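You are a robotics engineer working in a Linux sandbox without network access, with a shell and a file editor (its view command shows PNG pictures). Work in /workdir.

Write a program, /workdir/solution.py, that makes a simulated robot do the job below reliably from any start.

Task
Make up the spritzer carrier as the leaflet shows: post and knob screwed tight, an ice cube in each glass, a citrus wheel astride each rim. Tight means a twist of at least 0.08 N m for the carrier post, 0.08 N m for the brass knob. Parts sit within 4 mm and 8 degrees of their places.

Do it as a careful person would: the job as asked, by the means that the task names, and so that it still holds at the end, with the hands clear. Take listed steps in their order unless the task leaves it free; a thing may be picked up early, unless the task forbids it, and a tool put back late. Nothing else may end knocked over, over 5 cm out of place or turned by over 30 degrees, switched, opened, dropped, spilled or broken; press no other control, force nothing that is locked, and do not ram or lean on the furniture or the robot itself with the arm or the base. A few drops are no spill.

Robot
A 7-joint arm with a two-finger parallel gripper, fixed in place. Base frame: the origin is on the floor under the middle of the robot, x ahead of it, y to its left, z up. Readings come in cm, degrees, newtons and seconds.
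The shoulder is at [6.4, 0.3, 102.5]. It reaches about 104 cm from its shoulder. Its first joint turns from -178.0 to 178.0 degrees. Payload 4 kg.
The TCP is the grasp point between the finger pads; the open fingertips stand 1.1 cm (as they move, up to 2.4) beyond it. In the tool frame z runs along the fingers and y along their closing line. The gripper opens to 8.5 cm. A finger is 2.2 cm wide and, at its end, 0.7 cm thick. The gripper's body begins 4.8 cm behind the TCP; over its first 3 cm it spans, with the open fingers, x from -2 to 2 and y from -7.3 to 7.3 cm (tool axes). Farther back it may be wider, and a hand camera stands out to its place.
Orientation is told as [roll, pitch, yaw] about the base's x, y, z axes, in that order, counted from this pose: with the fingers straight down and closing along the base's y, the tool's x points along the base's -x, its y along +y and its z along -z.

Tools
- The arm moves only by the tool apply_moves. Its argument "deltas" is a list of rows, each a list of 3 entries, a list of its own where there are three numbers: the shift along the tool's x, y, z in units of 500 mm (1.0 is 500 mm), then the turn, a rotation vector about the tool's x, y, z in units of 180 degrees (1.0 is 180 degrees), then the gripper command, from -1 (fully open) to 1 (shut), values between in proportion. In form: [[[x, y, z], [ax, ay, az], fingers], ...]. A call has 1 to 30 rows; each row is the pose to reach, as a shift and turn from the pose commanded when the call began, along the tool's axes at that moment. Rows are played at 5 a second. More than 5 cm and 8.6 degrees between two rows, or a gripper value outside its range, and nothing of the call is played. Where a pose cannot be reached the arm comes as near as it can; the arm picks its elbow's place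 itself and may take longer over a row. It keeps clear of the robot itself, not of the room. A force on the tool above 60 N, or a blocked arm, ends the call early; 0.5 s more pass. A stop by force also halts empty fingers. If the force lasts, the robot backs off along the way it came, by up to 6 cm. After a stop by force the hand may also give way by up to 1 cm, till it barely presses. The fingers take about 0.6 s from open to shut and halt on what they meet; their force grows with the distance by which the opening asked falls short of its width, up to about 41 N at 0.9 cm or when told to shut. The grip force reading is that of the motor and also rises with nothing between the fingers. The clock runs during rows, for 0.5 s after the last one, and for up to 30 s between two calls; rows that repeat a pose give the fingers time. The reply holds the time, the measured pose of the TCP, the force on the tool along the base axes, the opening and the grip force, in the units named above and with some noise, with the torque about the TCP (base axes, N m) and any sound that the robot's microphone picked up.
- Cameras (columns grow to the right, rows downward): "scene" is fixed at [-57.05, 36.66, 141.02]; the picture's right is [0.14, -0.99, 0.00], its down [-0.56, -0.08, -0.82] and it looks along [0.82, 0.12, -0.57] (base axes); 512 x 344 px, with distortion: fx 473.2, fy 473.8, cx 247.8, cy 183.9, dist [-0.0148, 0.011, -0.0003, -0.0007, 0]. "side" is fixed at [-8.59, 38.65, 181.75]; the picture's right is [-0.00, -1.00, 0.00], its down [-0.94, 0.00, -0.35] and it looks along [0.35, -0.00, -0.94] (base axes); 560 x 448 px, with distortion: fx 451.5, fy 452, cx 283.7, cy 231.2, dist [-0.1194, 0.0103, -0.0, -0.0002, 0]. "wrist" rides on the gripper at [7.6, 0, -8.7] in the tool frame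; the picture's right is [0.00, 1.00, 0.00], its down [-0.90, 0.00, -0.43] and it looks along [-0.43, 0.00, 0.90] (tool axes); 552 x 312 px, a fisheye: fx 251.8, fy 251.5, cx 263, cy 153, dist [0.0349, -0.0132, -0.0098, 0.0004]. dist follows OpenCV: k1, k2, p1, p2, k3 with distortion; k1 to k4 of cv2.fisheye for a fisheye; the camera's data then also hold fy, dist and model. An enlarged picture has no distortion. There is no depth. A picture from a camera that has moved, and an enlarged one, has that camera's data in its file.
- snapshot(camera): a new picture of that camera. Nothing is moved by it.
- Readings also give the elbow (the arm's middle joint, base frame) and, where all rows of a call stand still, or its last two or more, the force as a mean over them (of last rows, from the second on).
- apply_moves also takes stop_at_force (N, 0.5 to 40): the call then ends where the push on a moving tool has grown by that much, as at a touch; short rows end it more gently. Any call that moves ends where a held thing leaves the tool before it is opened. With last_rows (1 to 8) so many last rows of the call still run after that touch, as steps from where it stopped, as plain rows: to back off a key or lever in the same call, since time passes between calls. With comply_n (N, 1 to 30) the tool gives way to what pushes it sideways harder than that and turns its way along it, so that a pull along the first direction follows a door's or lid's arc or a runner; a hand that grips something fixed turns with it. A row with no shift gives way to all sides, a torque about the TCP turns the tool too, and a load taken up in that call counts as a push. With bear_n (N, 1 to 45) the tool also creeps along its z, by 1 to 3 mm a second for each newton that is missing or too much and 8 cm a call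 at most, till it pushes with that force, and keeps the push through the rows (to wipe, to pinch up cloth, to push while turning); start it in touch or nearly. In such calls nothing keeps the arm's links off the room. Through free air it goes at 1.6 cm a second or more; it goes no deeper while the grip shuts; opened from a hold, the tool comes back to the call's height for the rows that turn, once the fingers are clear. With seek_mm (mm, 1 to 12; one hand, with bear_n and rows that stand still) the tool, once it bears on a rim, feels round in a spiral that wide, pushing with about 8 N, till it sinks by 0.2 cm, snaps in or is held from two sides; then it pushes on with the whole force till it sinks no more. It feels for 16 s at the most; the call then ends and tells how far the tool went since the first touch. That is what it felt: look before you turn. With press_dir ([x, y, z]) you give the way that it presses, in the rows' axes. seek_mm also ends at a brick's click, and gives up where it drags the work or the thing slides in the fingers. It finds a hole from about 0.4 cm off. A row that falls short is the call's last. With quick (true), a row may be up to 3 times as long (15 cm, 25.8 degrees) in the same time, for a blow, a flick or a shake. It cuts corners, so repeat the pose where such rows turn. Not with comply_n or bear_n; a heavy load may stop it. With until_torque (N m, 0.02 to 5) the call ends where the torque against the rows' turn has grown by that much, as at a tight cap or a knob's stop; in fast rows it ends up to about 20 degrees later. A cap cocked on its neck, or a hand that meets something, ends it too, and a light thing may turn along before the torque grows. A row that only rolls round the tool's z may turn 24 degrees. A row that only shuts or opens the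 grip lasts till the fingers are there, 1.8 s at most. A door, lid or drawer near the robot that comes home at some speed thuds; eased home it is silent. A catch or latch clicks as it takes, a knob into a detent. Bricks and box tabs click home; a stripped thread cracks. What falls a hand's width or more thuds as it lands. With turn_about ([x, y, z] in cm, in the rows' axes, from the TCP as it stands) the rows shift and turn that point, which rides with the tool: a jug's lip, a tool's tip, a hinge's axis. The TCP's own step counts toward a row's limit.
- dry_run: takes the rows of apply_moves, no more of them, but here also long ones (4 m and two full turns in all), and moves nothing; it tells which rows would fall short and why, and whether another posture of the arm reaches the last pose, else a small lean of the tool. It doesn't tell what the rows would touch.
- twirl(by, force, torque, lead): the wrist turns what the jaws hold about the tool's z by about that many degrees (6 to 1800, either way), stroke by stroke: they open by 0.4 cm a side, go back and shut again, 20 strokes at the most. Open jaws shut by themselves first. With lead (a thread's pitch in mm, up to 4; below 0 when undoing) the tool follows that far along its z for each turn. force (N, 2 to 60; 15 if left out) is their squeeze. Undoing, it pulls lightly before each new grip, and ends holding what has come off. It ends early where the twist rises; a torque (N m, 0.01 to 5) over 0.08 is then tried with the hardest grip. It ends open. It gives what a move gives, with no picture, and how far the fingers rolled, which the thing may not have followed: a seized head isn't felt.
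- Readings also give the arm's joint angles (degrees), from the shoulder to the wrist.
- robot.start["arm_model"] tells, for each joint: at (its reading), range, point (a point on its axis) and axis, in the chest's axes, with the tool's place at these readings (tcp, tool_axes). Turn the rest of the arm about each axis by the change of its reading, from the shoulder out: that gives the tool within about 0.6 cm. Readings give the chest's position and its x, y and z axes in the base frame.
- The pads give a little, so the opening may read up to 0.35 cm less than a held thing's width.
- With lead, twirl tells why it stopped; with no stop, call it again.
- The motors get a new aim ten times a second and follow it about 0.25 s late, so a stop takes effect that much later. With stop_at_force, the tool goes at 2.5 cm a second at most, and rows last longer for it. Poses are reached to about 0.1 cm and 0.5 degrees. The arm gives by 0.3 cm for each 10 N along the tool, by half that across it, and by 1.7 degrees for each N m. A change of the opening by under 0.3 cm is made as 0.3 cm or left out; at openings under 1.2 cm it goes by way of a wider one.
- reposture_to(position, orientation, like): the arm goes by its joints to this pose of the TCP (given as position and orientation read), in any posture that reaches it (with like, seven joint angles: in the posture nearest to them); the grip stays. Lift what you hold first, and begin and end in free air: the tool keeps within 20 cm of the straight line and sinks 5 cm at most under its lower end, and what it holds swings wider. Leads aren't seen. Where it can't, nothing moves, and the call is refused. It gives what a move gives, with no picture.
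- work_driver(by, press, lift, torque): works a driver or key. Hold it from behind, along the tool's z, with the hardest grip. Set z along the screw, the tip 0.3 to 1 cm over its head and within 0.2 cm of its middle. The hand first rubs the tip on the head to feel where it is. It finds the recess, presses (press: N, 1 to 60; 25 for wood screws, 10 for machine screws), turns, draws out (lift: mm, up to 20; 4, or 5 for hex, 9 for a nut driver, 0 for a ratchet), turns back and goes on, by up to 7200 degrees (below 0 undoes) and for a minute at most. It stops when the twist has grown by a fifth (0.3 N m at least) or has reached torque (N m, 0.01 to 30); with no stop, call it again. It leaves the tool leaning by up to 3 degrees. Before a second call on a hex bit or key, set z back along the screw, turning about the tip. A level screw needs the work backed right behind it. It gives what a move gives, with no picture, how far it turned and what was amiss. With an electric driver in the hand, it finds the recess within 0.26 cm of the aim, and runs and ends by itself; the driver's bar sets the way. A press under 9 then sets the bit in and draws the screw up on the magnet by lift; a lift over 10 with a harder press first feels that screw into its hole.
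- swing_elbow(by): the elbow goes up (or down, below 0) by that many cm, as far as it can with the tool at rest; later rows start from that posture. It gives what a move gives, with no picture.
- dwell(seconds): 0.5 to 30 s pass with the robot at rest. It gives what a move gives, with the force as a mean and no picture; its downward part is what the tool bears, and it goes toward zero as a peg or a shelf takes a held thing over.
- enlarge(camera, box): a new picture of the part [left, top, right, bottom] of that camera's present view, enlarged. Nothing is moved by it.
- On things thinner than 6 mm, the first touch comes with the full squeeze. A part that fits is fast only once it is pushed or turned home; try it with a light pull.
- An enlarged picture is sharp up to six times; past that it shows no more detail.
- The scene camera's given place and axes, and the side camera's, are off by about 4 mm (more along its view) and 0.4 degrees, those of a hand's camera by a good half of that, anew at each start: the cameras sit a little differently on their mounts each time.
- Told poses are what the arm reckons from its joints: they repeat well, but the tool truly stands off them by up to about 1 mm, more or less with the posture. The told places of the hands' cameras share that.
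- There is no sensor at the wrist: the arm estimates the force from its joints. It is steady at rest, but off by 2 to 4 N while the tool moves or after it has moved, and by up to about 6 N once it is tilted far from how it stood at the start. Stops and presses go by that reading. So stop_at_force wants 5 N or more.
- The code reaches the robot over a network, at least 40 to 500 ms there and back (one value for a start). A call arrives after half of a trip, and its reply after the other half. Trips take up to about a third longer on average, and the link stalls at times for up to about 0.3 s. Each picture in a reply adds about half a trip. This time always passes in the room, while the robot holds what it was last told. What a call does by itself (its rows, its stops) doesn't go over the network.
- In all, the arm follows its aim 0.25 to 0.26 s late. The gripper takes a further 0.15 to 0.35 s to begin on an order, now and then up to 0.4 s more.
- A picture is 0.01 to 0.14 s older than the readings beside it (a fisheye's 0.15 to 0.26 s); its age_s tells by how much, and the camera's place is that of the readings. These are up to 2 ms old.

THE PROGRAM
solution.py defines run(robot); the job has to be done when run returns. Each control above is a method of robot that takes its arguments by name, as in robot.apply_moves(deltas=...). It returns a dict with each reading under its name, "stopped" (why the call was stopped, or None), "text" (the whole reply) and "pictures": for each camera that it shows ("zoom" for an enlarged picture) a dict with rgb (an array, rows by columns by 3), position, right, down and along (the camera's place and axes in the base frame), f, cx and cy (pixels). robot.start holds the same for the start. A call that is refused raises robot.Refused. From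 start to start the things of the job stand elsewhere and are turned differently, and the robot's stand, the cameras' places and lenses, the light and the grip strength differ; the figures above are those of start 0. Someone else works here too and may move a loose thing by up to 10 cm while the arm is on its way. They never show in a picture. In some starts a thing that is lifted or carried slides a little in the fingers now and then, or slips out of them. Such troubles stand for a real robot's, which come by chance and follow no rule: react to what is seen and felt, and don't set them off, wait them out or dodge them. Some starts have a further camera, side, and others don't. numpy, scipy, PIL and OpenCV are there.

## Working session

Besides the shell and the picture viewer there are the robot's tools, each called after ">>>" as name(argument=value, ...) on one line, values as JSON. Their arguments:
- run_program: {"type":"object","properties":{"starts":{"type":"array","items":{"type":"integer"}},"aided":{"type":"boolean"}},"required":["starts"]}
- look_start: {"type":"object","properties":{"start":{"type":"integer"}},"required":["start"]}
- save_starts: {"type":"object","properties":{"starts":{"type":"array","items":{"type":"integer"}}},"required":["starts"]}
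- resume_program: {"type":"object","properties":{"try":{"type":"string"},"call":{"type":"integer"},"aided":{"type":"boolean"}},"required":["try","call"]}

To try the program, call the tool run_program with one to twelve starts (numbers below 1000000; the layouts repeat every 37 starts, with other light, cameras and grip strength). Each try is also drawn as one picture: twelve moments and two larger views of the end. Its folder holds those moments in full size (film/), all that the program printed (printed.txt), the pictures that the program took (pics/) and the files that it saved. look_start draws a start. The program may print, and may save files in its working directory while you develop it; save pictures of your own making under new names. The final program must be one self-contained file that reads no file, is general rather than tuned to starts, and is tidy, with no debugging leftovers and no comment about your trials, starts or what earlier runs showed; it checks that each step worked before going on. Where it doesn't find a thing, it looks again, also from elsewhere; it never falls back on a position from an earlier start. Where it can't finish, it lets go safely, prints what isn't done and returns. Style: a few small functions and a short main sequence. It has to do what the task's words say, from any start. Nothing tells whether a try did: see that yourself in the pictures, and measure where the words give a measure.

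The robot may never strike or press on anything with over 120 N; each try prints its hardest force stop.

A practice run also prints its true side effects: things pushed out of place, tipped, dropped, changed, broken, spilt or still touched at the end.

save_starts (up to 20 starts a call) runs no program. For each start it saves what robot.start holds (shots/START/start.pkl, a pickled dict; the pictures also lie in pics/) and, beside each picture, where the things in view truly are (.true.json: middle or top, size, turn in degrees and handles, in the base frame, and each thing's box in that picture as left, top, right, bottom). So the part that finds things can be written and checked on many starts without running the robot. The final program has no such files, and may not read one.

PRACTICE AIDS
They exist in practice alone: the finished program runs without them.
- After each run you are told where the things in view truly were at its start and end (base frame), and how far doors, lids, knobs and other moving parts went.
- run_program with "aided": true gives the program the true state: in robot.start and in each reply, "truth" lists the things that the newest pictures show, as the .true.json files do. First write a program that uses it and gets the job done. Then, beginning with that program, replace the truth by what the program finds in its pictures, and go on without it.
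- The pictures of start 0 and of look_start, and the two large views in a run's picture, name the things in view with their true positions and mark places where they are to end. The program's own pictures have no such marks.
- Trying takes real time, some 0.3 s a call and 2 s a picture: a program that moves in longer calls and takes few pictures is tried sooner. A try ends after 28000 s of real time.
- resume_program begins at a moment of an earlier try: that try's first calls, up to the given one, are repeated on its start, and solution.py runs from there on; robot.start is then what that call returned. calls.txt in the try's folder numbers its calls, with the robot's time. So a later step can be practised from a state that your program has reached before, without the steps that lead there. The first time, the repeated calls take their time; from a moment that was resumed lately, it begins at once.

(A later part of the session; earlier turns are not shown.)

View /workdir/tmp/a.png

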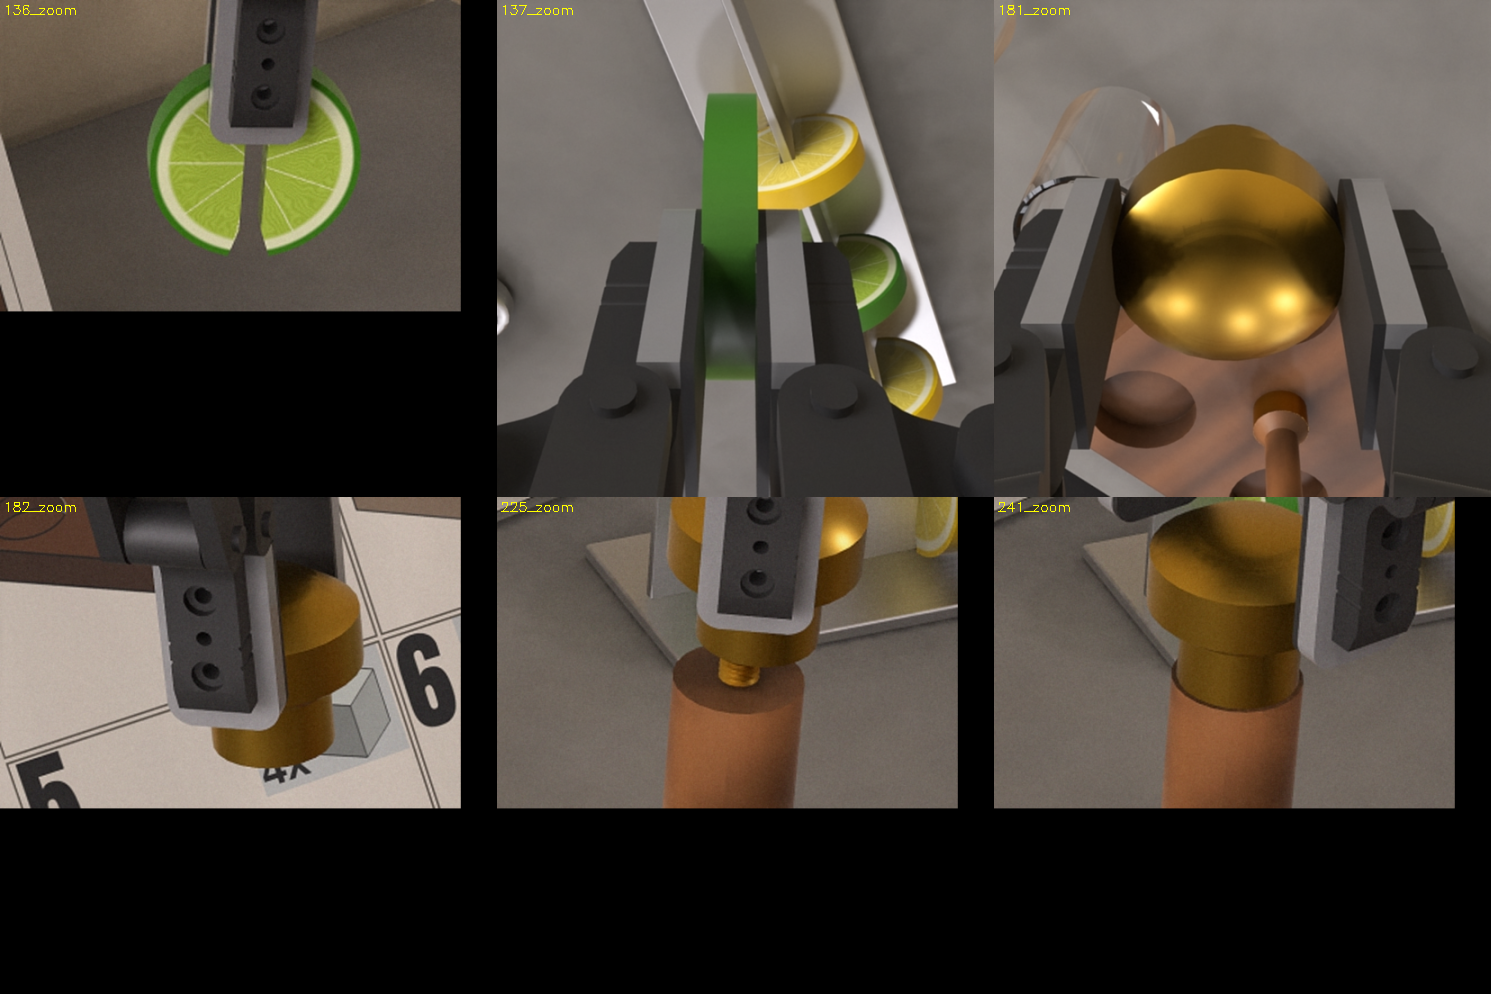

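```bash
cd /workdir; ls; ls src tmp runs; cat src/a_geom.py; cat src/b_shapes.py
```

```text
pics
runs
shots
solution.py
src
start0
tmp
runs:
003_start0
004_start0
005_start0
006_start0
007_start0
008_start0
008_start17
008_start2
008_start8
009_start0
010_start0
011_start0

src:
a_geom.py
b_shapes.py

tmp:
a.png
arm0.py
b.png
cal.py
d.py
exp.py
g.py
kin.py
lib0.py
m_scene0.png
m_scene1.png
m_scene2.png
m_scene3.png
m_side0.png
m_side1.png
m_side2.png
m_side3.png
mm.py
mont.py
t.py
truth.py
vis0.py
"""Makes up the spritzer carrier: post, knob, four glasses, four ice cubes, four citrus wheels.

Lengths are in cm and angles in degrees. A pose is a 4 x 4 matrix in the base frame.
"""
from itertools import product

import cv2
import numpy as np
from scipy import ndimage
from scipy.optimize import least_squares
from scipy.spatial import ConvexHull
from scipy.spatial.transform import Rotation

TABLE = 74.0
UP = np.array([0.0, 0.0, 1.0])
inv, norm = np.linalg.inv, np.linalg.norm


class Trouble(Exception):
    """A step did not work as planned."""


# ---------------------------------------------------------------- geometry

def wrap(angle, period=360.0):
    return (angle + period / 2) % period - period / 2


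def heading(angle):
    return np.array([np.cos(np.radians(angle)), np.sin(np.radians(angle)), 0.0])


def bearing(vector):
    return np.degrees(np.arctan2(vector[1], vector[0]))


def angle_between(a, b):
    return np.degrees(np.arccos(np.clip(a @ b / norm(a) / norm(b), -1, 1)))


def shift(x=0.0, y=0.0, z=0.0):
    pose = np.eye(4)
    pose[:3, 3] = x, y, z
    return pose


def turn(axis, angle):
    i, j = {"x": (1, 2), "y": (2, 0), "z": (0, 1)}[axis]
    c, s = np.cos(np.radians(angle)), np.sin(np.radians(angle))
    pose = np.eye(4)
    pose[i, i], pose[i, j], pose[j, i], pose[j, j] = c, -s, s, c
    return pose


def nudge(six):
    """The pose made of a shift and a rotation vector."""
    pose = shift(*six[:3])
    pose[:3, :3] = cv2.Rodrigues(np.radians(np.asarray(six[3:], float)))[0]
    return pose


def difference(a, b):
    """Shift and rotation vector that lead from pose a to pose b, in a's axes."""
    step = inv(a) @ b
    return np.r_[step[:3, 3], Rotation.from_matrix(step[:3, :3]).as_rotvec(degrees=True)]


def near(a, b, distance, angle):
    six = difference(a, b)
    return norm(six[:3]) <= distance and norm(six[3:]) <= angle


def apply(pose, points):
    return np.asarray(points) @ pose[:3, :3].T + pose[:3, 3]


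def raised(pose, height):
    return shift(z=height) @ pose


def hand(side, lean=0.0):
    """Tool axes with the camera toward the bearing side and the fingers leaning that way."""
    return turn("z", side) @ turn("x", 180) @ turn("y", lean)


# ---------------------------------------------------------------- shapes
# A shape is a list of convex parts, each given by its corner points. A thing's own frame
# has its origin in the middle of its foot and z along its axis.

def box(xs, ys, zs):
    return np.array(list(product(xs, ys, zs)), float)


def rings(*profile, x=0.0, y=0.0, n=40):
    """Points on circles, given as (radius, height), round an upright axis."""
    a = np.linspace(0, 2 * np.pi, n, endpoint=False)
    return np.vstack([np.c_[x + r * np.cos(a), y + r * np.sin(a), np.full(n, z)] for r, z in profile])


def rounded_cube(half, radius):
    ball = np.array([p for p in product((-1, 0, 1), repeat=3) if any(p)], float)
    ball *= radius / norm(ball, axis=1)[:, None]
    inner = (radius - half, half - radius)
    corners = (box(inner, inner, inner)[:, None] + ball).reshape(-1, 3)
    return corners[ConvexHull(corners).vertices] + half * UP


DECK, POCKET_DEPTH, POCKET_RADIUS, POCKET_OFFSET, STUD = 3.0, 2.0, 3.1, 5.2, 1.0
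POST_LENGTH, POST_WIDTH = 12.5, 2.6
KNOB_HEIGHT, KNOB_WIDTH = 3.3, 3.8
GLASS_HEIGHT, GLASS_WIDTH, RIM_RADIUS = 8.5, 5.8, 2.78
CUBE_WIDTH = 2.8
WHEEL_RADIUS, WHEEL_WIDTH = 2.4, 0.8
POCKETS = [np.array(c) * POCKET_OFFSET for c in ((1, 1), (-1, 1), (-1, -1), (1, -1))]

SHAPES = {
    "carrier": [box((-9.8, 9.8), (-9.8, 9.8), (0, DECK))],
    "post": [rings((1.5, 0), (1.5, 1.3), (0.9, 2.0)), rings((0.9, 2.0), (0.9, 8.7)),
             rings((0.9, 8.7), (1.3, 9.3), (1.3, POST_LENGTH)),
             rings((0.35, POST_LENGTH), (0.35, POST_LENGTH + STUD))],
    "knob": [rings((1.9, 1.8), (1.9, 3.0), (1.0, 3.25), (0.1, KNOB_HEIGHT)), rings((1.1, 0), (1.1, 1.8))],
    "glass": [rings((GLASS_WIDTH / 2, 0), (GLASS_WIDTH / 2, GLASS_HEIGHT))],
    "cube": [rounded_cube(CUBE_WIDTH / 2, 0.25)],
    "wheel": [apply(turn("x", 90), rings((WHEEL_RADIUS, -WHEEL_WIDTH / 2), (WHEEL_RADIUS, WHEEL_WIDTH / 2)))],
}


def finger_tip(gap):
    """How far the finger tips stand beyond the tool point at this opening."""
    return np.sqrt(32.5 - (gap / 2 - 0.6) ** 2) - 3.28


def finger_shape(gap):
    y, z = gap / 2, finger_tip(gap)
    one = [box((-1.1, 1.1), (y, y + 0.7), (z - 3.8, z)),
           box((-0.8, 0.8), (y + 0.7, y + 1.3), (z - 3.8, z - 0.7)),
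           np.vstack([box((-1.4, 1.4), (y, y + 3.1), (z - 4.3,)), box((-1.4, 1.4), (y, y + 1.4), (z - 3.6,)),
                      box((-2, 2), (1.0, 6.9), (-7.3,))])]
    return one + [part * [1, -1, 1] for part in one] + [box((-2, 2), (-3.5, 3.5), (-8.3, -4.8))]
```

```bash
cd /workdir; cat tmp/arm0.py; cat tmp/vis0.py; cat tmp/cal.py; cat tmp/exp.py; cat tmp/truth.py
```

```text
class Kinematics:
    """The arm in its elbow-up posture."""
    def __init__(self, start):
        model = start["arm_model"]
        points = np.array(model["point"])
        self.shoulder = np.array(start["chest position"]) + [points[0, 0], points[0, 1], points[1, 2]]
        self.upper, self.fore = norm(points[3] - points[1]), norm(points[5] - points[3])
        self.hand = norm(model["tcp"] - points[5])
    def joints(self, pose):
        v = pose[:3, 3] - self.hand * pose[:3, 2] - self.shoulder
        d = np.clip(norm(v), 15, self.upper + self.fore - 1e-3)
        corner = lambda a, b, c: np.degrees(np.arccos((a * a + b * b - c * c) / (2 * a * b)))
        q1, q2 = bearing(v), angle_between(v, UP) - corner(self.upper, d, self.fore)
        q4 = 180 - corner(self.upper, self.fore, d)
        m = (turn("z", q1) @ turn("y", q2 + q4)).T[:3, :3] @ pose[:3, :3]
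        return np.array([q1, q2, 0, q4, -bearing(m[:, 2]), angle_between(m[:, 2], UP), -bearing([m[2, 0], -m[2, 1]])])
    def pose(self, q):
        return (shift(*self.shoulder) @ turn("z", q[0]) @ turn("y", q[1]) @ shift(z=self.upper) @ turn("z", -q[2])
                @ turn("y", q[3]) @ shift(z=self.fore) @ turn("z", -q[4]) @ turn("y", q[5]) @ turn("z", 180 - q[6]) @ shift(z=self.hand))
class Arm0(Kinematics):
    def __init__(s,robot):
        super().__init__(robot.start); s.robot=robot; s.gap=8.5; s.aim=None; s.note(robot.start)
    def note(s,r,aim=None):
        s.reply=r; s.at=shift(*r['position']); s.at[:3,:3]=Rotation.from_euler('xyz',r['orientation'],degrees=True).as_matrix()@np.diag([-1.,1,-1])
        s.aim=s.at if aim is None or not near(aim,s.at,0.3,1) else aim@nudge(0.3*difference(aim,s.at)); return r
    def play(s,poses,**kw):
        for i in range(0,len(poses),30):
            ch=poses[i:i+30]; rows=[]
            for p in ch:
                d=difference(s.aim,p); rows.append([list(d[:3]/50),list(d[3:]/180),float(np.clip(1-2*s.gap/8.5,-1,1))])
            r=s.note(s.robot.apply_moves(deltas=rows,**kw),ch[-1])
        return r
    def line(s,goal,step=4.0,**kw):
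        d=difference(s.aim,goal); n=max(1,int(np.ceil(max(norm(d[:3])/step,norm(d[3:])/8))))
        return s.play([s.aim@nudge(d*k/n) for k in range(1,n+1)],**kw)
    def sweep(s,goal):
        a,b=s.joints(s.aim),s.joints(goal); n=2
        while True:
            P=[s.pose(a+(b-a)*k/n) for k in range(n+1)]
            if all(near(p,q,4,7.5) for p,q in zip(P,P[1:])): break
            n+=1
        r=s.play(P[1:])
        if not near(s.at,goal,0.4,1.5): raise Trouble(r['text'])
    def repose(s,goal):
        rpy=Rotation.from_matrix(goal[:3,:3]@np.diag([-1.,1,-1])).as_euler('xyz',degrees=True)
        return s.note(s.robot.reposture_to(position=goal[:3,3].tolist(),orientation=rpy.tolist(),like=s.joints(goal).tolist()),goal)
    def grip(s,gap): s.gap=gap; return s.play([s.aim])
    def show(s,tag=''):
        r=s.reply
        print(tag,'t',r.get('time'),r.get('position'),r.get('orientation'),'F',r.get('wrist_force'),'T',r.get('torque'),'gap',r.get('finger_gap'),r.get('grasp_force'),'q',r.get('joint angles'),[l[:70] for l in r['text'].split('\n') if l.split(':')[0] not in ('time','position','orientation','wrist_force','mean force','torque','finger_gap','grasp_force','joint angles','elbow','chest position','chest axes',"joints allow a turn about the tool's z of")] or '')
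    def zoom(s,point=None,half=None,box=None):
        if box is None:
            x,y,z=apply(inv(s.at@shift(7.6,0,-8.7)@turn('y',-25.6)),point); x,y=y,-x
            r=np.hypot(x,y); th=np.arctan2(r,z); u=263+252*th*x/r; v=153+252*th*y/r; h=252*np.arctan(half/np.hypot(r,z))
            box=[max(0,u-h),max(0,v-h),min(552,u+h),min(312,v+h)]
        r=s.robot.enlarge(camera='wrist',box=[int(b) for b in box])
        return dict(r['pictures']['zoom'],tool=s.at,gap=s.reply['finger_gap'],truth=r.get('truth'))
import pickle,sys
def things(rep,n): return [t for t in rep['truth'] if n in t['name']]
class View:
    def __init__(s,pic,grey,fix=np.eye(4)):
        s.pic=pic; s.tool=pic['tool']
        s.told=np.eye(4); s.told[:3]=np.c_[pic['right'],pic['down'],pic['along'],pic['position']]
        s.fix=fix; s.f=pic['f']; s.c=np.array([pic['cx'],pic['cy']])
        L=np.log(cv2.GaussianBlur(pic['rgb'].astype(np.float32),(0,0),0.8)+4)
        red=L[...,0]-L[...,1]-grey[0]; yel=L[...,1]-L[...,2]-grey[1]
        s.ch={'light':L.mean(2),'dark':-L.mean(2),'warm':red+np.minimum(yel,0.4),'yellow':yel,'red':red,'cool':-red-yel}
        m=np.zeros(L.shape[:2],np.uint8)
        for part in finger_shape(pic['gap']):
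            cv2.fillConvexPoly(m,cv2.convexHull(np.clip(s.project(apply(s.tool,part)),-5e3,5e3).astype(np.int32)),1)
        s.hidden=cv2.dilate(m,np.ones((15,15)))
    def project(s,P,fix=None):
        q=apply(inv(s.told@(s.fix if fix is None else fix)),P); return s.c+s.f*q[...,:2]/np.maximum(q[...,2:],0.5)
    def read(s,ch,uv):
        uv=uv.astype(np.float32); return cv2.remap(s.ch[ch],uv[...,0],uv[...,1],cv2.INTER_LINEAR,borderMode=cv2.BORDER_REPLICATE)
    def sees(s,uv):
        h,w=s.hidden.shape; u,v=np.round(uv[...,0]).astype(int),np.round(uv[...,1]).astype(int)
        ok=(u>3)&(v>3)&(u<w-4)&(v<h-4); return ok&(s.hidden[np.clip(v,0,h-1),np.clip(u,0,w-1)]==0)
def outline(view,parts,pose,step=5):
    hulls=[]
    for part in parts:
        uv=view.project(apply(pose,part)).astype(np.float32); i=cv2.convexHull(uv,returnPoints=False).ravel(); hulls.append((part[i],uv[i]))
    X,N=[],[]
    for k,(P,uv) in enumerate(hulls):
        e=np.roll(uv,-1,0)-uv; l=norm(e,axis=1)+1e-9; cum=np.r_[0,np.cumsum(l)]
        t=np.linspace(0,cum[-1],int(np.clip(cum[-1]/step,8,200)),endpoint=False); i=np.searchsorted(cum,t,side='right')-1; f=((t-cum[i])/l[i])[:,None]
        x=P[i]*(1-f)+np.roll(P,-1,0)[i]*f; n=(e/l[:,None])[i][:,::-1]*[1,-1]; u=uv[i]+f*e[i]
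        keep=np.ones(len(x),bool)
        for j,(_,o) in enumerate(hulls):
            if j!=k: keep&=np.array([cv2.pointPolygonTest(o,(float(a),float(b)),True)<-1.5 for a,b in u])
        X.append(x[keep]); N.append(n[keep])
    return np.vstack(X),np.vstack(N)
def edges(view,parts,pose,ch,reach,least=0.03):
    X,N=outline(view,parts,pose); W=apply(pose,X); uv=view.project(W)
    ok=view.sees(uv); X,N,uv=X[ok],N[ok],uv[ok]
    if not len(X): return X,N,uv,np.zeros(0)
    scale=view.f/np.mean(apply(inv(view.told),W)[:,2]); r=max(3,int(reach*scale)); s=np.arange(-r-3,r+3.1,0.5)
    prof=sum(view.read(ch,uv[:,None]+s[None,:,None]*N[:,None]+t*(N[:,::-1]*[1,-1])[:,None]) for t in (-1.5,0,1.5))/3
    resp=-ndimage.gaussian_filter1d(prof,2.0,axis=1,order=1)[:,6:-6]*8; s=s[6:-6]
    k=np.clip(resp.argmax(1),1,len(s)-2); i=np.arange(len(k)); a,b,c=resp[i,k-1],resp[i,k],resp[i,k+1]
    d=s[k]+0.25*np.clip((a-c)/np.minimum(a-2*b+c,-1e-6),-2,2)
    return X,N,uv+d[:,None]*N,b
for f in ('src/a_geom.py','src/b_shapes.py','tmp/arm0.py','tmp/vis0.py'): exec(open('/workdir/'+f).read())
np.set_printoptions(precision=3,suppress=True,linewidth=170)
def grey_of(d): 
    L=np.log(np.concatenate([v['rgb'][:350].reshape(-1,3) for v in d['survey']])+4.); return np.median(L[:,:2]-L[:,1:],0)
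def calib(s,shape_free=True,verbose=True):
    d=pickle.load(open(f'runs/008_start{s}/data.pkl','rb')); g=grey_of(d)
    V=[View(p,g) for p in d['calib']+d['survey'][:1]+d['survey'][3:4]]
    t=things(d['calib'][0],'spritzer carrier')[0]
    x=np.r_[t['centre'][:2],t['yaw'],np.zeros(6),9.8,3.0,3.1,5.2,0]
    pose=lambda x:shift(x[0],x[1],TABLE+x[13])@turn('z',x[2])
    for reach in (0.6,0.4,0.2,0.12):
        obs=[]; fix=nudge(x[3:9])
        for v in V:
            v.fix=fix
            X,N,U,w=edges(v,[box((-x[9],x[9]),(-x[9],x[9]),(0,x[10]))],pose(x),'warm',reach); k=w>0.1
            obs.append((v,None,X[k]/[x[9],x[9],x[10]],N[k],U[k]))
            for c in POCKETS:
                c=np.sign(c); X,N,U,w=edges(v,[rings((x[11],x[10]),x=c[0]*x[12],y=c[1]*x[12])],pose(x),'dark',reach); k=w>0.05
                obs.append((v,c,(X[k,:2]-c*x[12])/x[11],N[k],U[k]))
        def res(x):
            fix=nudge(x[3:9]); r=[]
            for v,c,X,N,U in obs:
                P=X*[x[9],x[9],x[10]] if c is None else np.c_[X*x[11]+c*x[12],np.full(len(X),x[10])]
                r.append(((v.project(apply(pose(x),P),fix)-U)*N).sum(1))
            return np.concatenate(r+[x[3:6]/0.25,x[6:9]/0.25,[x[13]*1000]])
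        sol=least_squares(res,x,loss='cauchy',f_scale=1.0); x=sol.x
    if verbose: print(s,t['centre'],t['yaw'],x,np.median(abs(sol.fun)),len(sol.fun))
    return d,g,nudge(x[3:9])
if __name__=='__main__':
    for s in (0,2,8,17): calib(s)
for f in ('src/a_geom.py','src/b_shapes.py','tmp/arm0.py'): exec(open('/workdir/'+f).read())
S=pickle.load(open('/workdir/shots/0/start.pkl','rb'))
def setup(robot,gap):
    global a,out,R
    sys.stdout=open('log.txt','w',buffering=1); R=robot
    robot.start.update(robot.dwell(seconds=0.5)); robot.start['arm_model']=S['arm_model']
    a=Arm0(robot); out=[]; a.gap=gap
def T(n,at=None):
    ts=things(R.snapshot(camera='scene'),n)+things(R.snapshot(camera='wrist'),n)
    ts=sorted(ts,key=lambda t:norm(np.array(t['centre'][:2])-(a.at[:2,3] if at is None else at[:2])))[:1]
    print('      truth',[(t['name'],t['centre'],t['yaw'],t['tilt'],t['foot_top_z']) for t in ts]); return ts[0] if ts else None
def pic(tag,p,h): out.append(dict(a.zoom(p,h),name=tag))
def scene(P,half):
    c=S['pictures']['scene']; q=np.array(P)-c['position']; z=q@c['along']; u=c['cx']+c['f']*(q@c['right'])/z; v=c['cy']+c['f']*(q@c['down'])/z; h=half*c['f']/z
    z=R.enlarge(camera='scene',box=[int(u-1.5*h),int(v-h),int(u+1.5*h),int(v+h)]); out.append(dict(z['pictures']['zoom'],name='scene',tool=a.at))
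import json,numpy as np,glob
def truth(s):
    seen=[]
    for f in sorted(glob.glob(f'/workdir/shots/{s}/pics/*.true.json')):
        for t in json.load(open(f))['things']:
            if not any(u['name']==t['name'] and u['centre']==t['centre'] for u in seen): seen.append(t)
    return seen
if __name__=='__main__':
  names=set()
  for s in range(37):
    T=truth(s)
    for t in T: names.add((t['name'],tuple(t['size']),tuple(t['foot_top_z']),t['tilt']))
    g=lambda n:[t for t in T if n in t['name']]
    f=lambda t:'(%.0f,%.0f|%.0f)'%(t['centre'][0],t['centre'][1],t['yaw'])
    print(s,len(T),'C',f(g('spritzer carrier')[0]),'P',*[f(t) for t in g('post')],'K',*[f(t) for t in g('knob')],'D',*[f(t) for t in g('dish')],'G',*['(%.0f,%.0f)'%tuple(t['centre'][:2]) for t in g('glass')],'W',*[t['name'][:2]+f(t) for t in g('wheel')[:1]])
  for n in sorted(names): print(n)
```

View /workdir/start0/pics/000_scene.png

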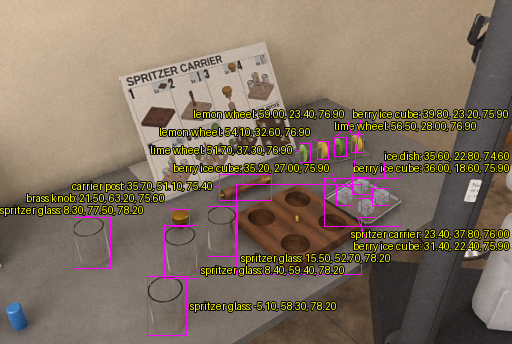

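```bash
cd /workdir; python3 tmp/truth.py; ls runs/008_start0 runs/008_start0/pics; cat shots/0/pics/000_scene.true.json | head -c 2500
```

```text
0 16 C (23,38|-133) P (36,51|129) K (22,63|-137) D (36,23|-40) G (-5,58) (8,78) (16,53) (8,59) W li(52,37|28)
1 16 C (43,55|38) P (16,70|121) K (34,77|-172) D (51,22|-48) G (24,45) (11,59) (24,61) (22,78) W li(58,44|49)
2 16 C (43,36|-43) P (18,34|156) K (9,57|-120) D G (17,46) (18,68) (27,60) (12,39) W li(55,25|48)
3 16 C (33,41|151) P (15,34|-57) K (25,65|143) D (47,11|-30) G (26,19) (7,65) (7,46) (16,54) W li(54,32|30)
4 16 C (44,37|-76) P (32,22|146) K (44,70|14) D G (18,39) (22,28) (14,49) (27,52) W li(61,20|56)
5 15 C (41,32|-151) P (12,55|128) K (49,54|146) D G (18,44) (33,52) (35,64) (20,70) W li(67,31|62)
6 16 C (28,40|-110) P (3,56|-114) K (26,70|-70) D G (15,56) (16,73) (23,63) (-0,68) W li(48,33|70)
7 16 C (38,24|-49) P (46,51|160) K (25,61|33) D G (29,47) (15,55) (35,72) (48,35) W li(61,32|47)
8 16 C (42,37|-57) P (20,39|-129) K (38,59|-173) D G (13,43) (28,49) (24,68) (17,58) W li(58,22|54)
9 15 C (44,38|-51) P (39,56|28) K (6,59|-97) D G (18,75) (24,48) (32,66) (14,54) W li(65,35|44)
10 16 C (51,37|-46) P (44,60|-44) K (28,39|49) D (55,13|-58) G (19,58) (23,48) (34,45) (32,58) W li(66,30|32)
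11 16 C (42,38|-153) P (42,62|91) K (36,75|-120) D (53,16|-48) G (29,58) (18,45) (15,71) (8,53) W li(65,35|16)
12 16 C (27,41|140) P (22,77|-28) K (39,51|126) D (45,23|-48) G (46,55) (14,56) (36,66) (36,83) W li(53,44|33)
13 15 C (32,44|118) P (52,49|53) K (24,84|-46) D G (13,53) (2,70) (41,60) (33,70) W li(52,35|55)
14 16 C (43,38|-41) P (29,55|-88) K (10,43|-2) D (53,16|-43) G (19,37) (31,27) (19,74) (6,52) W li(62,33|31)
15 16 C (43,44|-3) P (17,65|114) K (28,60|123) D (57,20|-27) G (35,26) (14,48) (23,37) (32,66) W li(62,36|45)
16 16 C (41,31|-153) P (43,62|134) K (44,50|134) D (57,13|-43) G (15,49) (22,70) (56,43) (29,51) W li(65,25|64)
17 16 C (31,47|141) P (26,78|-5) K (30,68|-83) D (40,26|-30) G (16,66) (7,58) (19,58) (-2,60) W li(57,38|23)
18 16 C (29,29|-136) P (19,49|-46) K (16,39|-82) D (44,11|-29) G (28,53) (7,45) (43,40) (8,64) W li(51,27|51)
19 16 C (44,41|29) P (44,62|-47) K (33,64|-121) D (55,14|-31) G (36,24) (15,60) (29,51) (23,38) W li(64,27|54)
20 15 C (50,42|45) P (40,63|-80) K (23,39|-92) D G (31,46) (34,29) (36,53) (25,65) W li(69,28|44)
21 16 C (37,46|-141) P (5,73|-16) K (22,52|148) D (45,19|-48) G (9,55) (19,63) (17,38) (28,67) W li(56,36|24)
22 16 C (50,40|123) P (23,66|87) K (41,62|-10) D (56,13|-54) G (30,30) (9,53) (34,49) (30,58) W li(64,24|65)
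23 16 C (46,46|135) P (28,57|-154) K (23,64|-70) D (52,22|-48) G (22,38) (16,45) (34,32) (41,73) W li(61,31|56)
24 16 C (41,48|104) P (26,70|36) K (12,48|-136) D (50,21|-27) G (9,62) (30,32) (18,58) (20,76) W li(60,36|49)
25 16 C (48,36|-45) P (59,47|124) K (40,53|-166) D (63,15|-35) G (23,52) (13,60) (38,62) (36,75) W li(68,35|27)
26 16 C (40,47|129) P (27,39|152) K (29,79|-99) D (47,14|-30) G (38,25) (18,35) (5,51) (14,57) W li(53,30|40)
27 16 C (37,30|46) P (36,51|-54) K (45,54|-141) D (55,16|-36) G (22,48) (27,65) (50,42) (28,80) W li(63,29|58)
28 16 C (44,40|-44) P (27,44|45) K (24,55|77) D (52,15|-44) G (36,58) (12,58) (33,29) (26,65) W li(62,26|50)
29 16 C (33,42|-40) P (33,68|31) K (3,58|12) D (48,14|-44) G (16,54) (12,45) (37,23) (17,36) W li(55,26|62)
30 15 C (45,54|42) P (36,75|137) K (24,47|-166) D G (33,39) (24,82) (28,69) (18,66) W li(61,42|36)
31 16 C (36,38|-54) P (17,74|-52) K (14,32|-101) D (48,16|-46) G (10,47) (23,60) (2,60) (22,48) W li(57,32|25)
32 16 C (34,44|-57) P (12,77|-65) K (14,34|-146) D (41,15|-50) G (25,23) (-2,54) (5,41) (10,62) W li(51,33|44)
33 16 C (37,38|-142) P (28,51|-116) K (16,41|-8) D (46,16|-43) G (7,52) (24,62) (31,79) (10,68) W li(56,33|38)
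34 16 C (45,41|-48) P (21,55|129) K (18,42|42) D (54,16|-55) G (32,56) (7,59) (18,73) (26,30) W li(63,33|28)
35 16 C (45,46|-136) P (34,31|105) K (32,63|81) D (54,18|-50) G (20,44) (21,66) (41,72) (27,52) W li(63,31|64)
36 16 C (41,45|-52) P (18,61|23) K (29,55|99) D (48,18|-46) G (13,69) (28,85) (21,42) (31,67) W li(59,32|34)
('berry ice cube', (2.8, 2.8, 2.8), (74.5, 77.3), 0)
('brass knob', (3.8, 3.8, 3.3), (74.0, 77.3), 0)
('carrier post', (3.0, 3.0, 13.5), (73.0, 77.4), 87)
('carrier post', (3.0, 3.0, 13.5), (73.8, 77.0), 91)
('chiller cap', (5.3, 5.3, 2.9), (74.0, 76.9), 0)
('garnish holder', (22.0, 6.0, 3.6), (74.0, 77.6), 0)
('ice dish', (13.5, 13.5, 1.2), (74.0, 75.2), 0)
('leaflet', (42.0, 19.3, 26.5), (74.0, 100.5), 0)
('lemon wheel', (4.8, 0.8, 4.7), (74.5, 79.3), 0)
('lime wheel', (4.8, 0.8, 4.7), (74.5, 79.3), 0)
('spritzer carrier', (19.6, 19.6, 4.0), (74.0, 78.0), 0)
('spritzer glass', (5.8, 5.8, 8.5), (74.0, 82.5), 0)
runs/008_start0:
calls.txt
data.pkl
film
film.png
log.txt
pics
printed.txt
solution.py

runs/008_start0/pics:
000_scene.json
000_scene.png
000_side.json
000_side.png
000_wrist.json
000_wrist.png
003_zoom.json
003_zoom.png
005_zoom.json
005_zoom.png
008_zoom.json
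008_zoom.png
010_zoom.json
010_zoom.png
013_zoom.json
013_zoom.png
015_zoom.json
015_zoom.png
018_zoom.json
018_zoom.png
020_zoom.json
020_zoom.png
023_zoom.json
023_zoom.png
025_zoom.json
025_zoom.png
028_zoom.json
028_zoom.png
031_zoom.json
031_zoom.png
033_zoom.json
033_zoom.png
036_zoom.json
036_zoom.png
038_zoom.json
038_zoom.png
041_zoom.json
041_zoom.png
043_zoom.json
043_zoom.png
046_zoom.json
046_zoom.png
048_zoom.json
048_zoom.png
051_zoom.json
051_zoom.png
053_zoom.json
053_zoom.png
056_zoom.json
056_zoom.png
058_zoom.json
058_zoom.png
061_zoom.json
061_zoom.png
063_zoom.json
063_zoom.png
066_zoom.json
066_zoom.png
{"time_s": 0.0, "things": [{"name": "spritzer carrier", "centre": [23.4, 37.8, 76.0], "size": [19.6, 19.6, 4.0], "yaw": -133.0, "tilt": 0, "foot_top_z": [74.0, 78.0], "box": [236, 184, 361, 274]}, {"name": "spritzer glass", "centre": [-5.1, 58.3, 78.2], "size": [5.8, 5.8, 8.5], "yaw": -19.0, "tilt": 0, "foot_top_z": [74.0, 82.5], "box": [147, 276, 186, 335]}, {"name": "berry ice cube", "centre": [31.4, 22.4, 75.9], "size": [2.8, 2.8, 2.8], "yaw": -46.0, "tilt": 0, "foot_top_z": [74.5, 77.3], "box": [357, 198, 375, 217]}, {"name": "lime wheel", "centre": [51.7, 37.3, 76.9], "size": [4.8, 0.8, 4.7], "yaw": 28.0, "tilt": 0, "foot_top_z": [74.5, 79.3], "box": [299, 143, 310, 162]}, {"name": "spritzer glass", "centre": [8.3, 77.5, 78.2], "size": [5.8, 5.8, 8.5], "yaw": -112.0, "tilt": 0, "foot_top_z": [74.0, 82.5], "box": [73, 217, 110, 268]}, {"name": "berry ice cube", "centre": [36.0, 18.6, 75.9], "size": [2.8, 2.8, 2.8], "yaw": -42.0, "tilt": 0, "foot_top_z": [74.5, 77.3], "box": [372, 188, 389, 205]}, {"name": "lemon wheel", "centre": [54.1, 32.6, 76.9], "size": [4.8, 0.8, 4.7], "yaw": 28.0, "tilt": 0, "foot_top_z": [74.5, 79.3], "box": [317, 141, 328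, 159]}, {"name": "spritzer glass", "centre": [15.5, 52.7, 78.2], "size": [5.8, 5.8, 8.5], "yaw": 99.0, "tilt": 0, "foot_top_z": [74.0, 82.5], "box": [207, 206, 237, 256]}, {"name": "berry ice cube", "centre": [35.2, 27.0, 75.9], "size": [2.8, 2.8, 2.8], "yaw": -38.0, "tilt": 0, "foot_top_z": [74.5, 77.3], "box": [336, 186, 353, 205]}, {"name": "lime wheel", "centre": [56.5, 28.0, 76.9], "size": [4.8, 0.8, 4.7], "yaw": 28.0, "tilt": 0, "foot_top_z": [74.5, 79.3], "box": [334, 137, 346, 156]}, {"name": "spritzer glass", "centre": [8.4, 59.4, 78.2], "size": [5.8, 5.8, 8.5], "yaw": -35.0, "tilt": 0, "foot_top_z": [74.0, 82.5], "box": [164, 225, 197, 278]}, {"name": "berry ice cube", "centre": [39.8, 23.2, 75.9], "size": [2.8, 2.8, 2.8], "yaw": -34.0, "tilt": 0, "foot_top_z": [74.5, 77.3], "box": [352, 177, 369, 194]}, {"name": "lemon wheel", "centre": [59.0, 23.4, 76.9], "size": [4.8, 0.8, 4.7], "yaw": 28.0, "tilt": 0, "foot_top_z": [74.5, 79.3], "box": [351, 134, 363, 152]}, {"name": "carrier post", "centre": [35.7, 51.1, 75.4], "size": [3.0, 3.0, 13.5], "yaw": 129.0, "tilt": 91, "foot_top_z": [73.8, 77.0], "box": [219, 174, 271, 200]}, {"name": "brass knob", "centre": [21.5, 63.2, 75.6], "size": [3.8, 3.8, 3.3], "yaw": -137.0, "tilt": 0, "foot_top_z": [74.0, 77.3], "box": [171, 209, 189, 226]}, {"name": "ice dis
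```

```bash
cd /workdir; cat tmp/mm.py; cat runs/008_start0/solution.py; python3 - <<'E'
import pickle,cv2,numpy as np
d=pickle.load(open('runs/008_start8/data.pkl','rb'))
ims=[v['rgb'] for v in d['survey']]+[d['calib'][0]['rgb']]
print([i.shape for i in ims], [(v['f'],v['cx'],v['cy']) for v in d['survey'][:1]])
H=max(i.shape[0] for i in ims);W=max(i.shape[1] for i in ims)
ims=[np.pad(i,((0,H-i.shape[0]),(0,W-i.shape[1]),(0,0))) for i in ims]
m=np.vstack([np.hstack(ims[:4]),np.hstack(ims[4:])])
cv2.imwrite('tmp/a.png',cv2.resize(m[...,::-1],None,fx=0.8,fy=0.8,interpolation=cv2.INTER_AREA))
E
```

```text
import sys,cv2,numpy as np
out=sys.argv[1]; n=int(sys.argv[2]); sc=float(sys.argv[3]); fs=sys.argv[4:]
ims=[cv2.imread(f) for f in fs]
H=max(i.shape[0] for i in ims); W=max(i.shape[1] for i in ims)
o=[]
for i,f in zip(ims,fs):
    c=np.zeros((H,W,3),np.uint8); c[:i.shape[0],:i.shape[1]]=i
    c=cv2.resize(c,None,fx=sc,fy=sc,interpolation=cv2.INTER_CUBIC if sc>1 else cv2.INTER_AREA)
    cv2.putText(c,f.split('/')[-1][:-4],(3,14),0,0.45,(0,255,255),1); o.append(c)
while len(o)%n: o.append(o[0]*0)
cv2.imwrite(out,np.vstack([np.hstack(o[i:i+n]) for i in range(0,len(o),n)]))
exec(open('/workdir/src/a_geom.py').read()); exec(open('/workdir/tmp/arm0.py').read())
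def run(robot):
    sys.stdout=open('log.txt','w')
    a=Arm0(robot); out={'survey':[],'calib':[],'close':[]}
    c=robot.start['pictures']['scene']; H=c['position']+c['along']*(74-c['position'][2])/c['along'][2]
    az=bearing(H-a.shoulder); foot=a.shoulder*[1,1,0]
    for i,(da,r,lean) in enumerate([(0,42,0),(-30,42,0),(-30,62,20),(-8,62,20),(14,62,20),(36,62,20),(30,42,0)]):
        P=shift(*(foot+r*heading(az+da)+110*UP))@hand(az+da,lean)
        (a.sweep if i else a.repose)(P); a.show()
        out['survey'].append(a.zoom(box=[118,0,408,250]))
    car=things(robot.start,'spritzer carrier')[0]; C=np.array(car['centre']); az=bearing(C-a.shoulder)
    for da in (135,45,-45,-135):
        a.sweep(shift(C[0],C[1],96)@hand(az+da)); a.show()
        out['calib'].append(a.zoom(C+UP,13))
    for n,zs,half in (('post',8,9),('knob',6,3.5),('glass',6,6),('cube',6,3.5),('lime',6,4)):
        t=min(things(robot.start,n),key=lambda t:norm(t['centre']-a.shoulder),default=None)
        if t is None: continue
        c=np.array(t['centre']); az=bearing(c-a.shoulder)
        for da,lean in ((0,0),(0,25),(70,0)):
            P=shift(c[0],c[1],92)@hand(az+da,lean)
            if a.joints(P)[3]<20: continue
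            a.sweep(P); out['close'].append(dict(a.zoom(c,half),name=n))
    pickle.dump(out,open('data.pkl','wb')); sys.stdout.flush()
[(552, 552, 3), (552, 552, 3), (552, 552, 3), (552, 552, 3), (552, 552, 3), (552, 552, 3), (552, 552, 3), (552, 552, 3)] [(370.5, 275.8, 337.5)]
```

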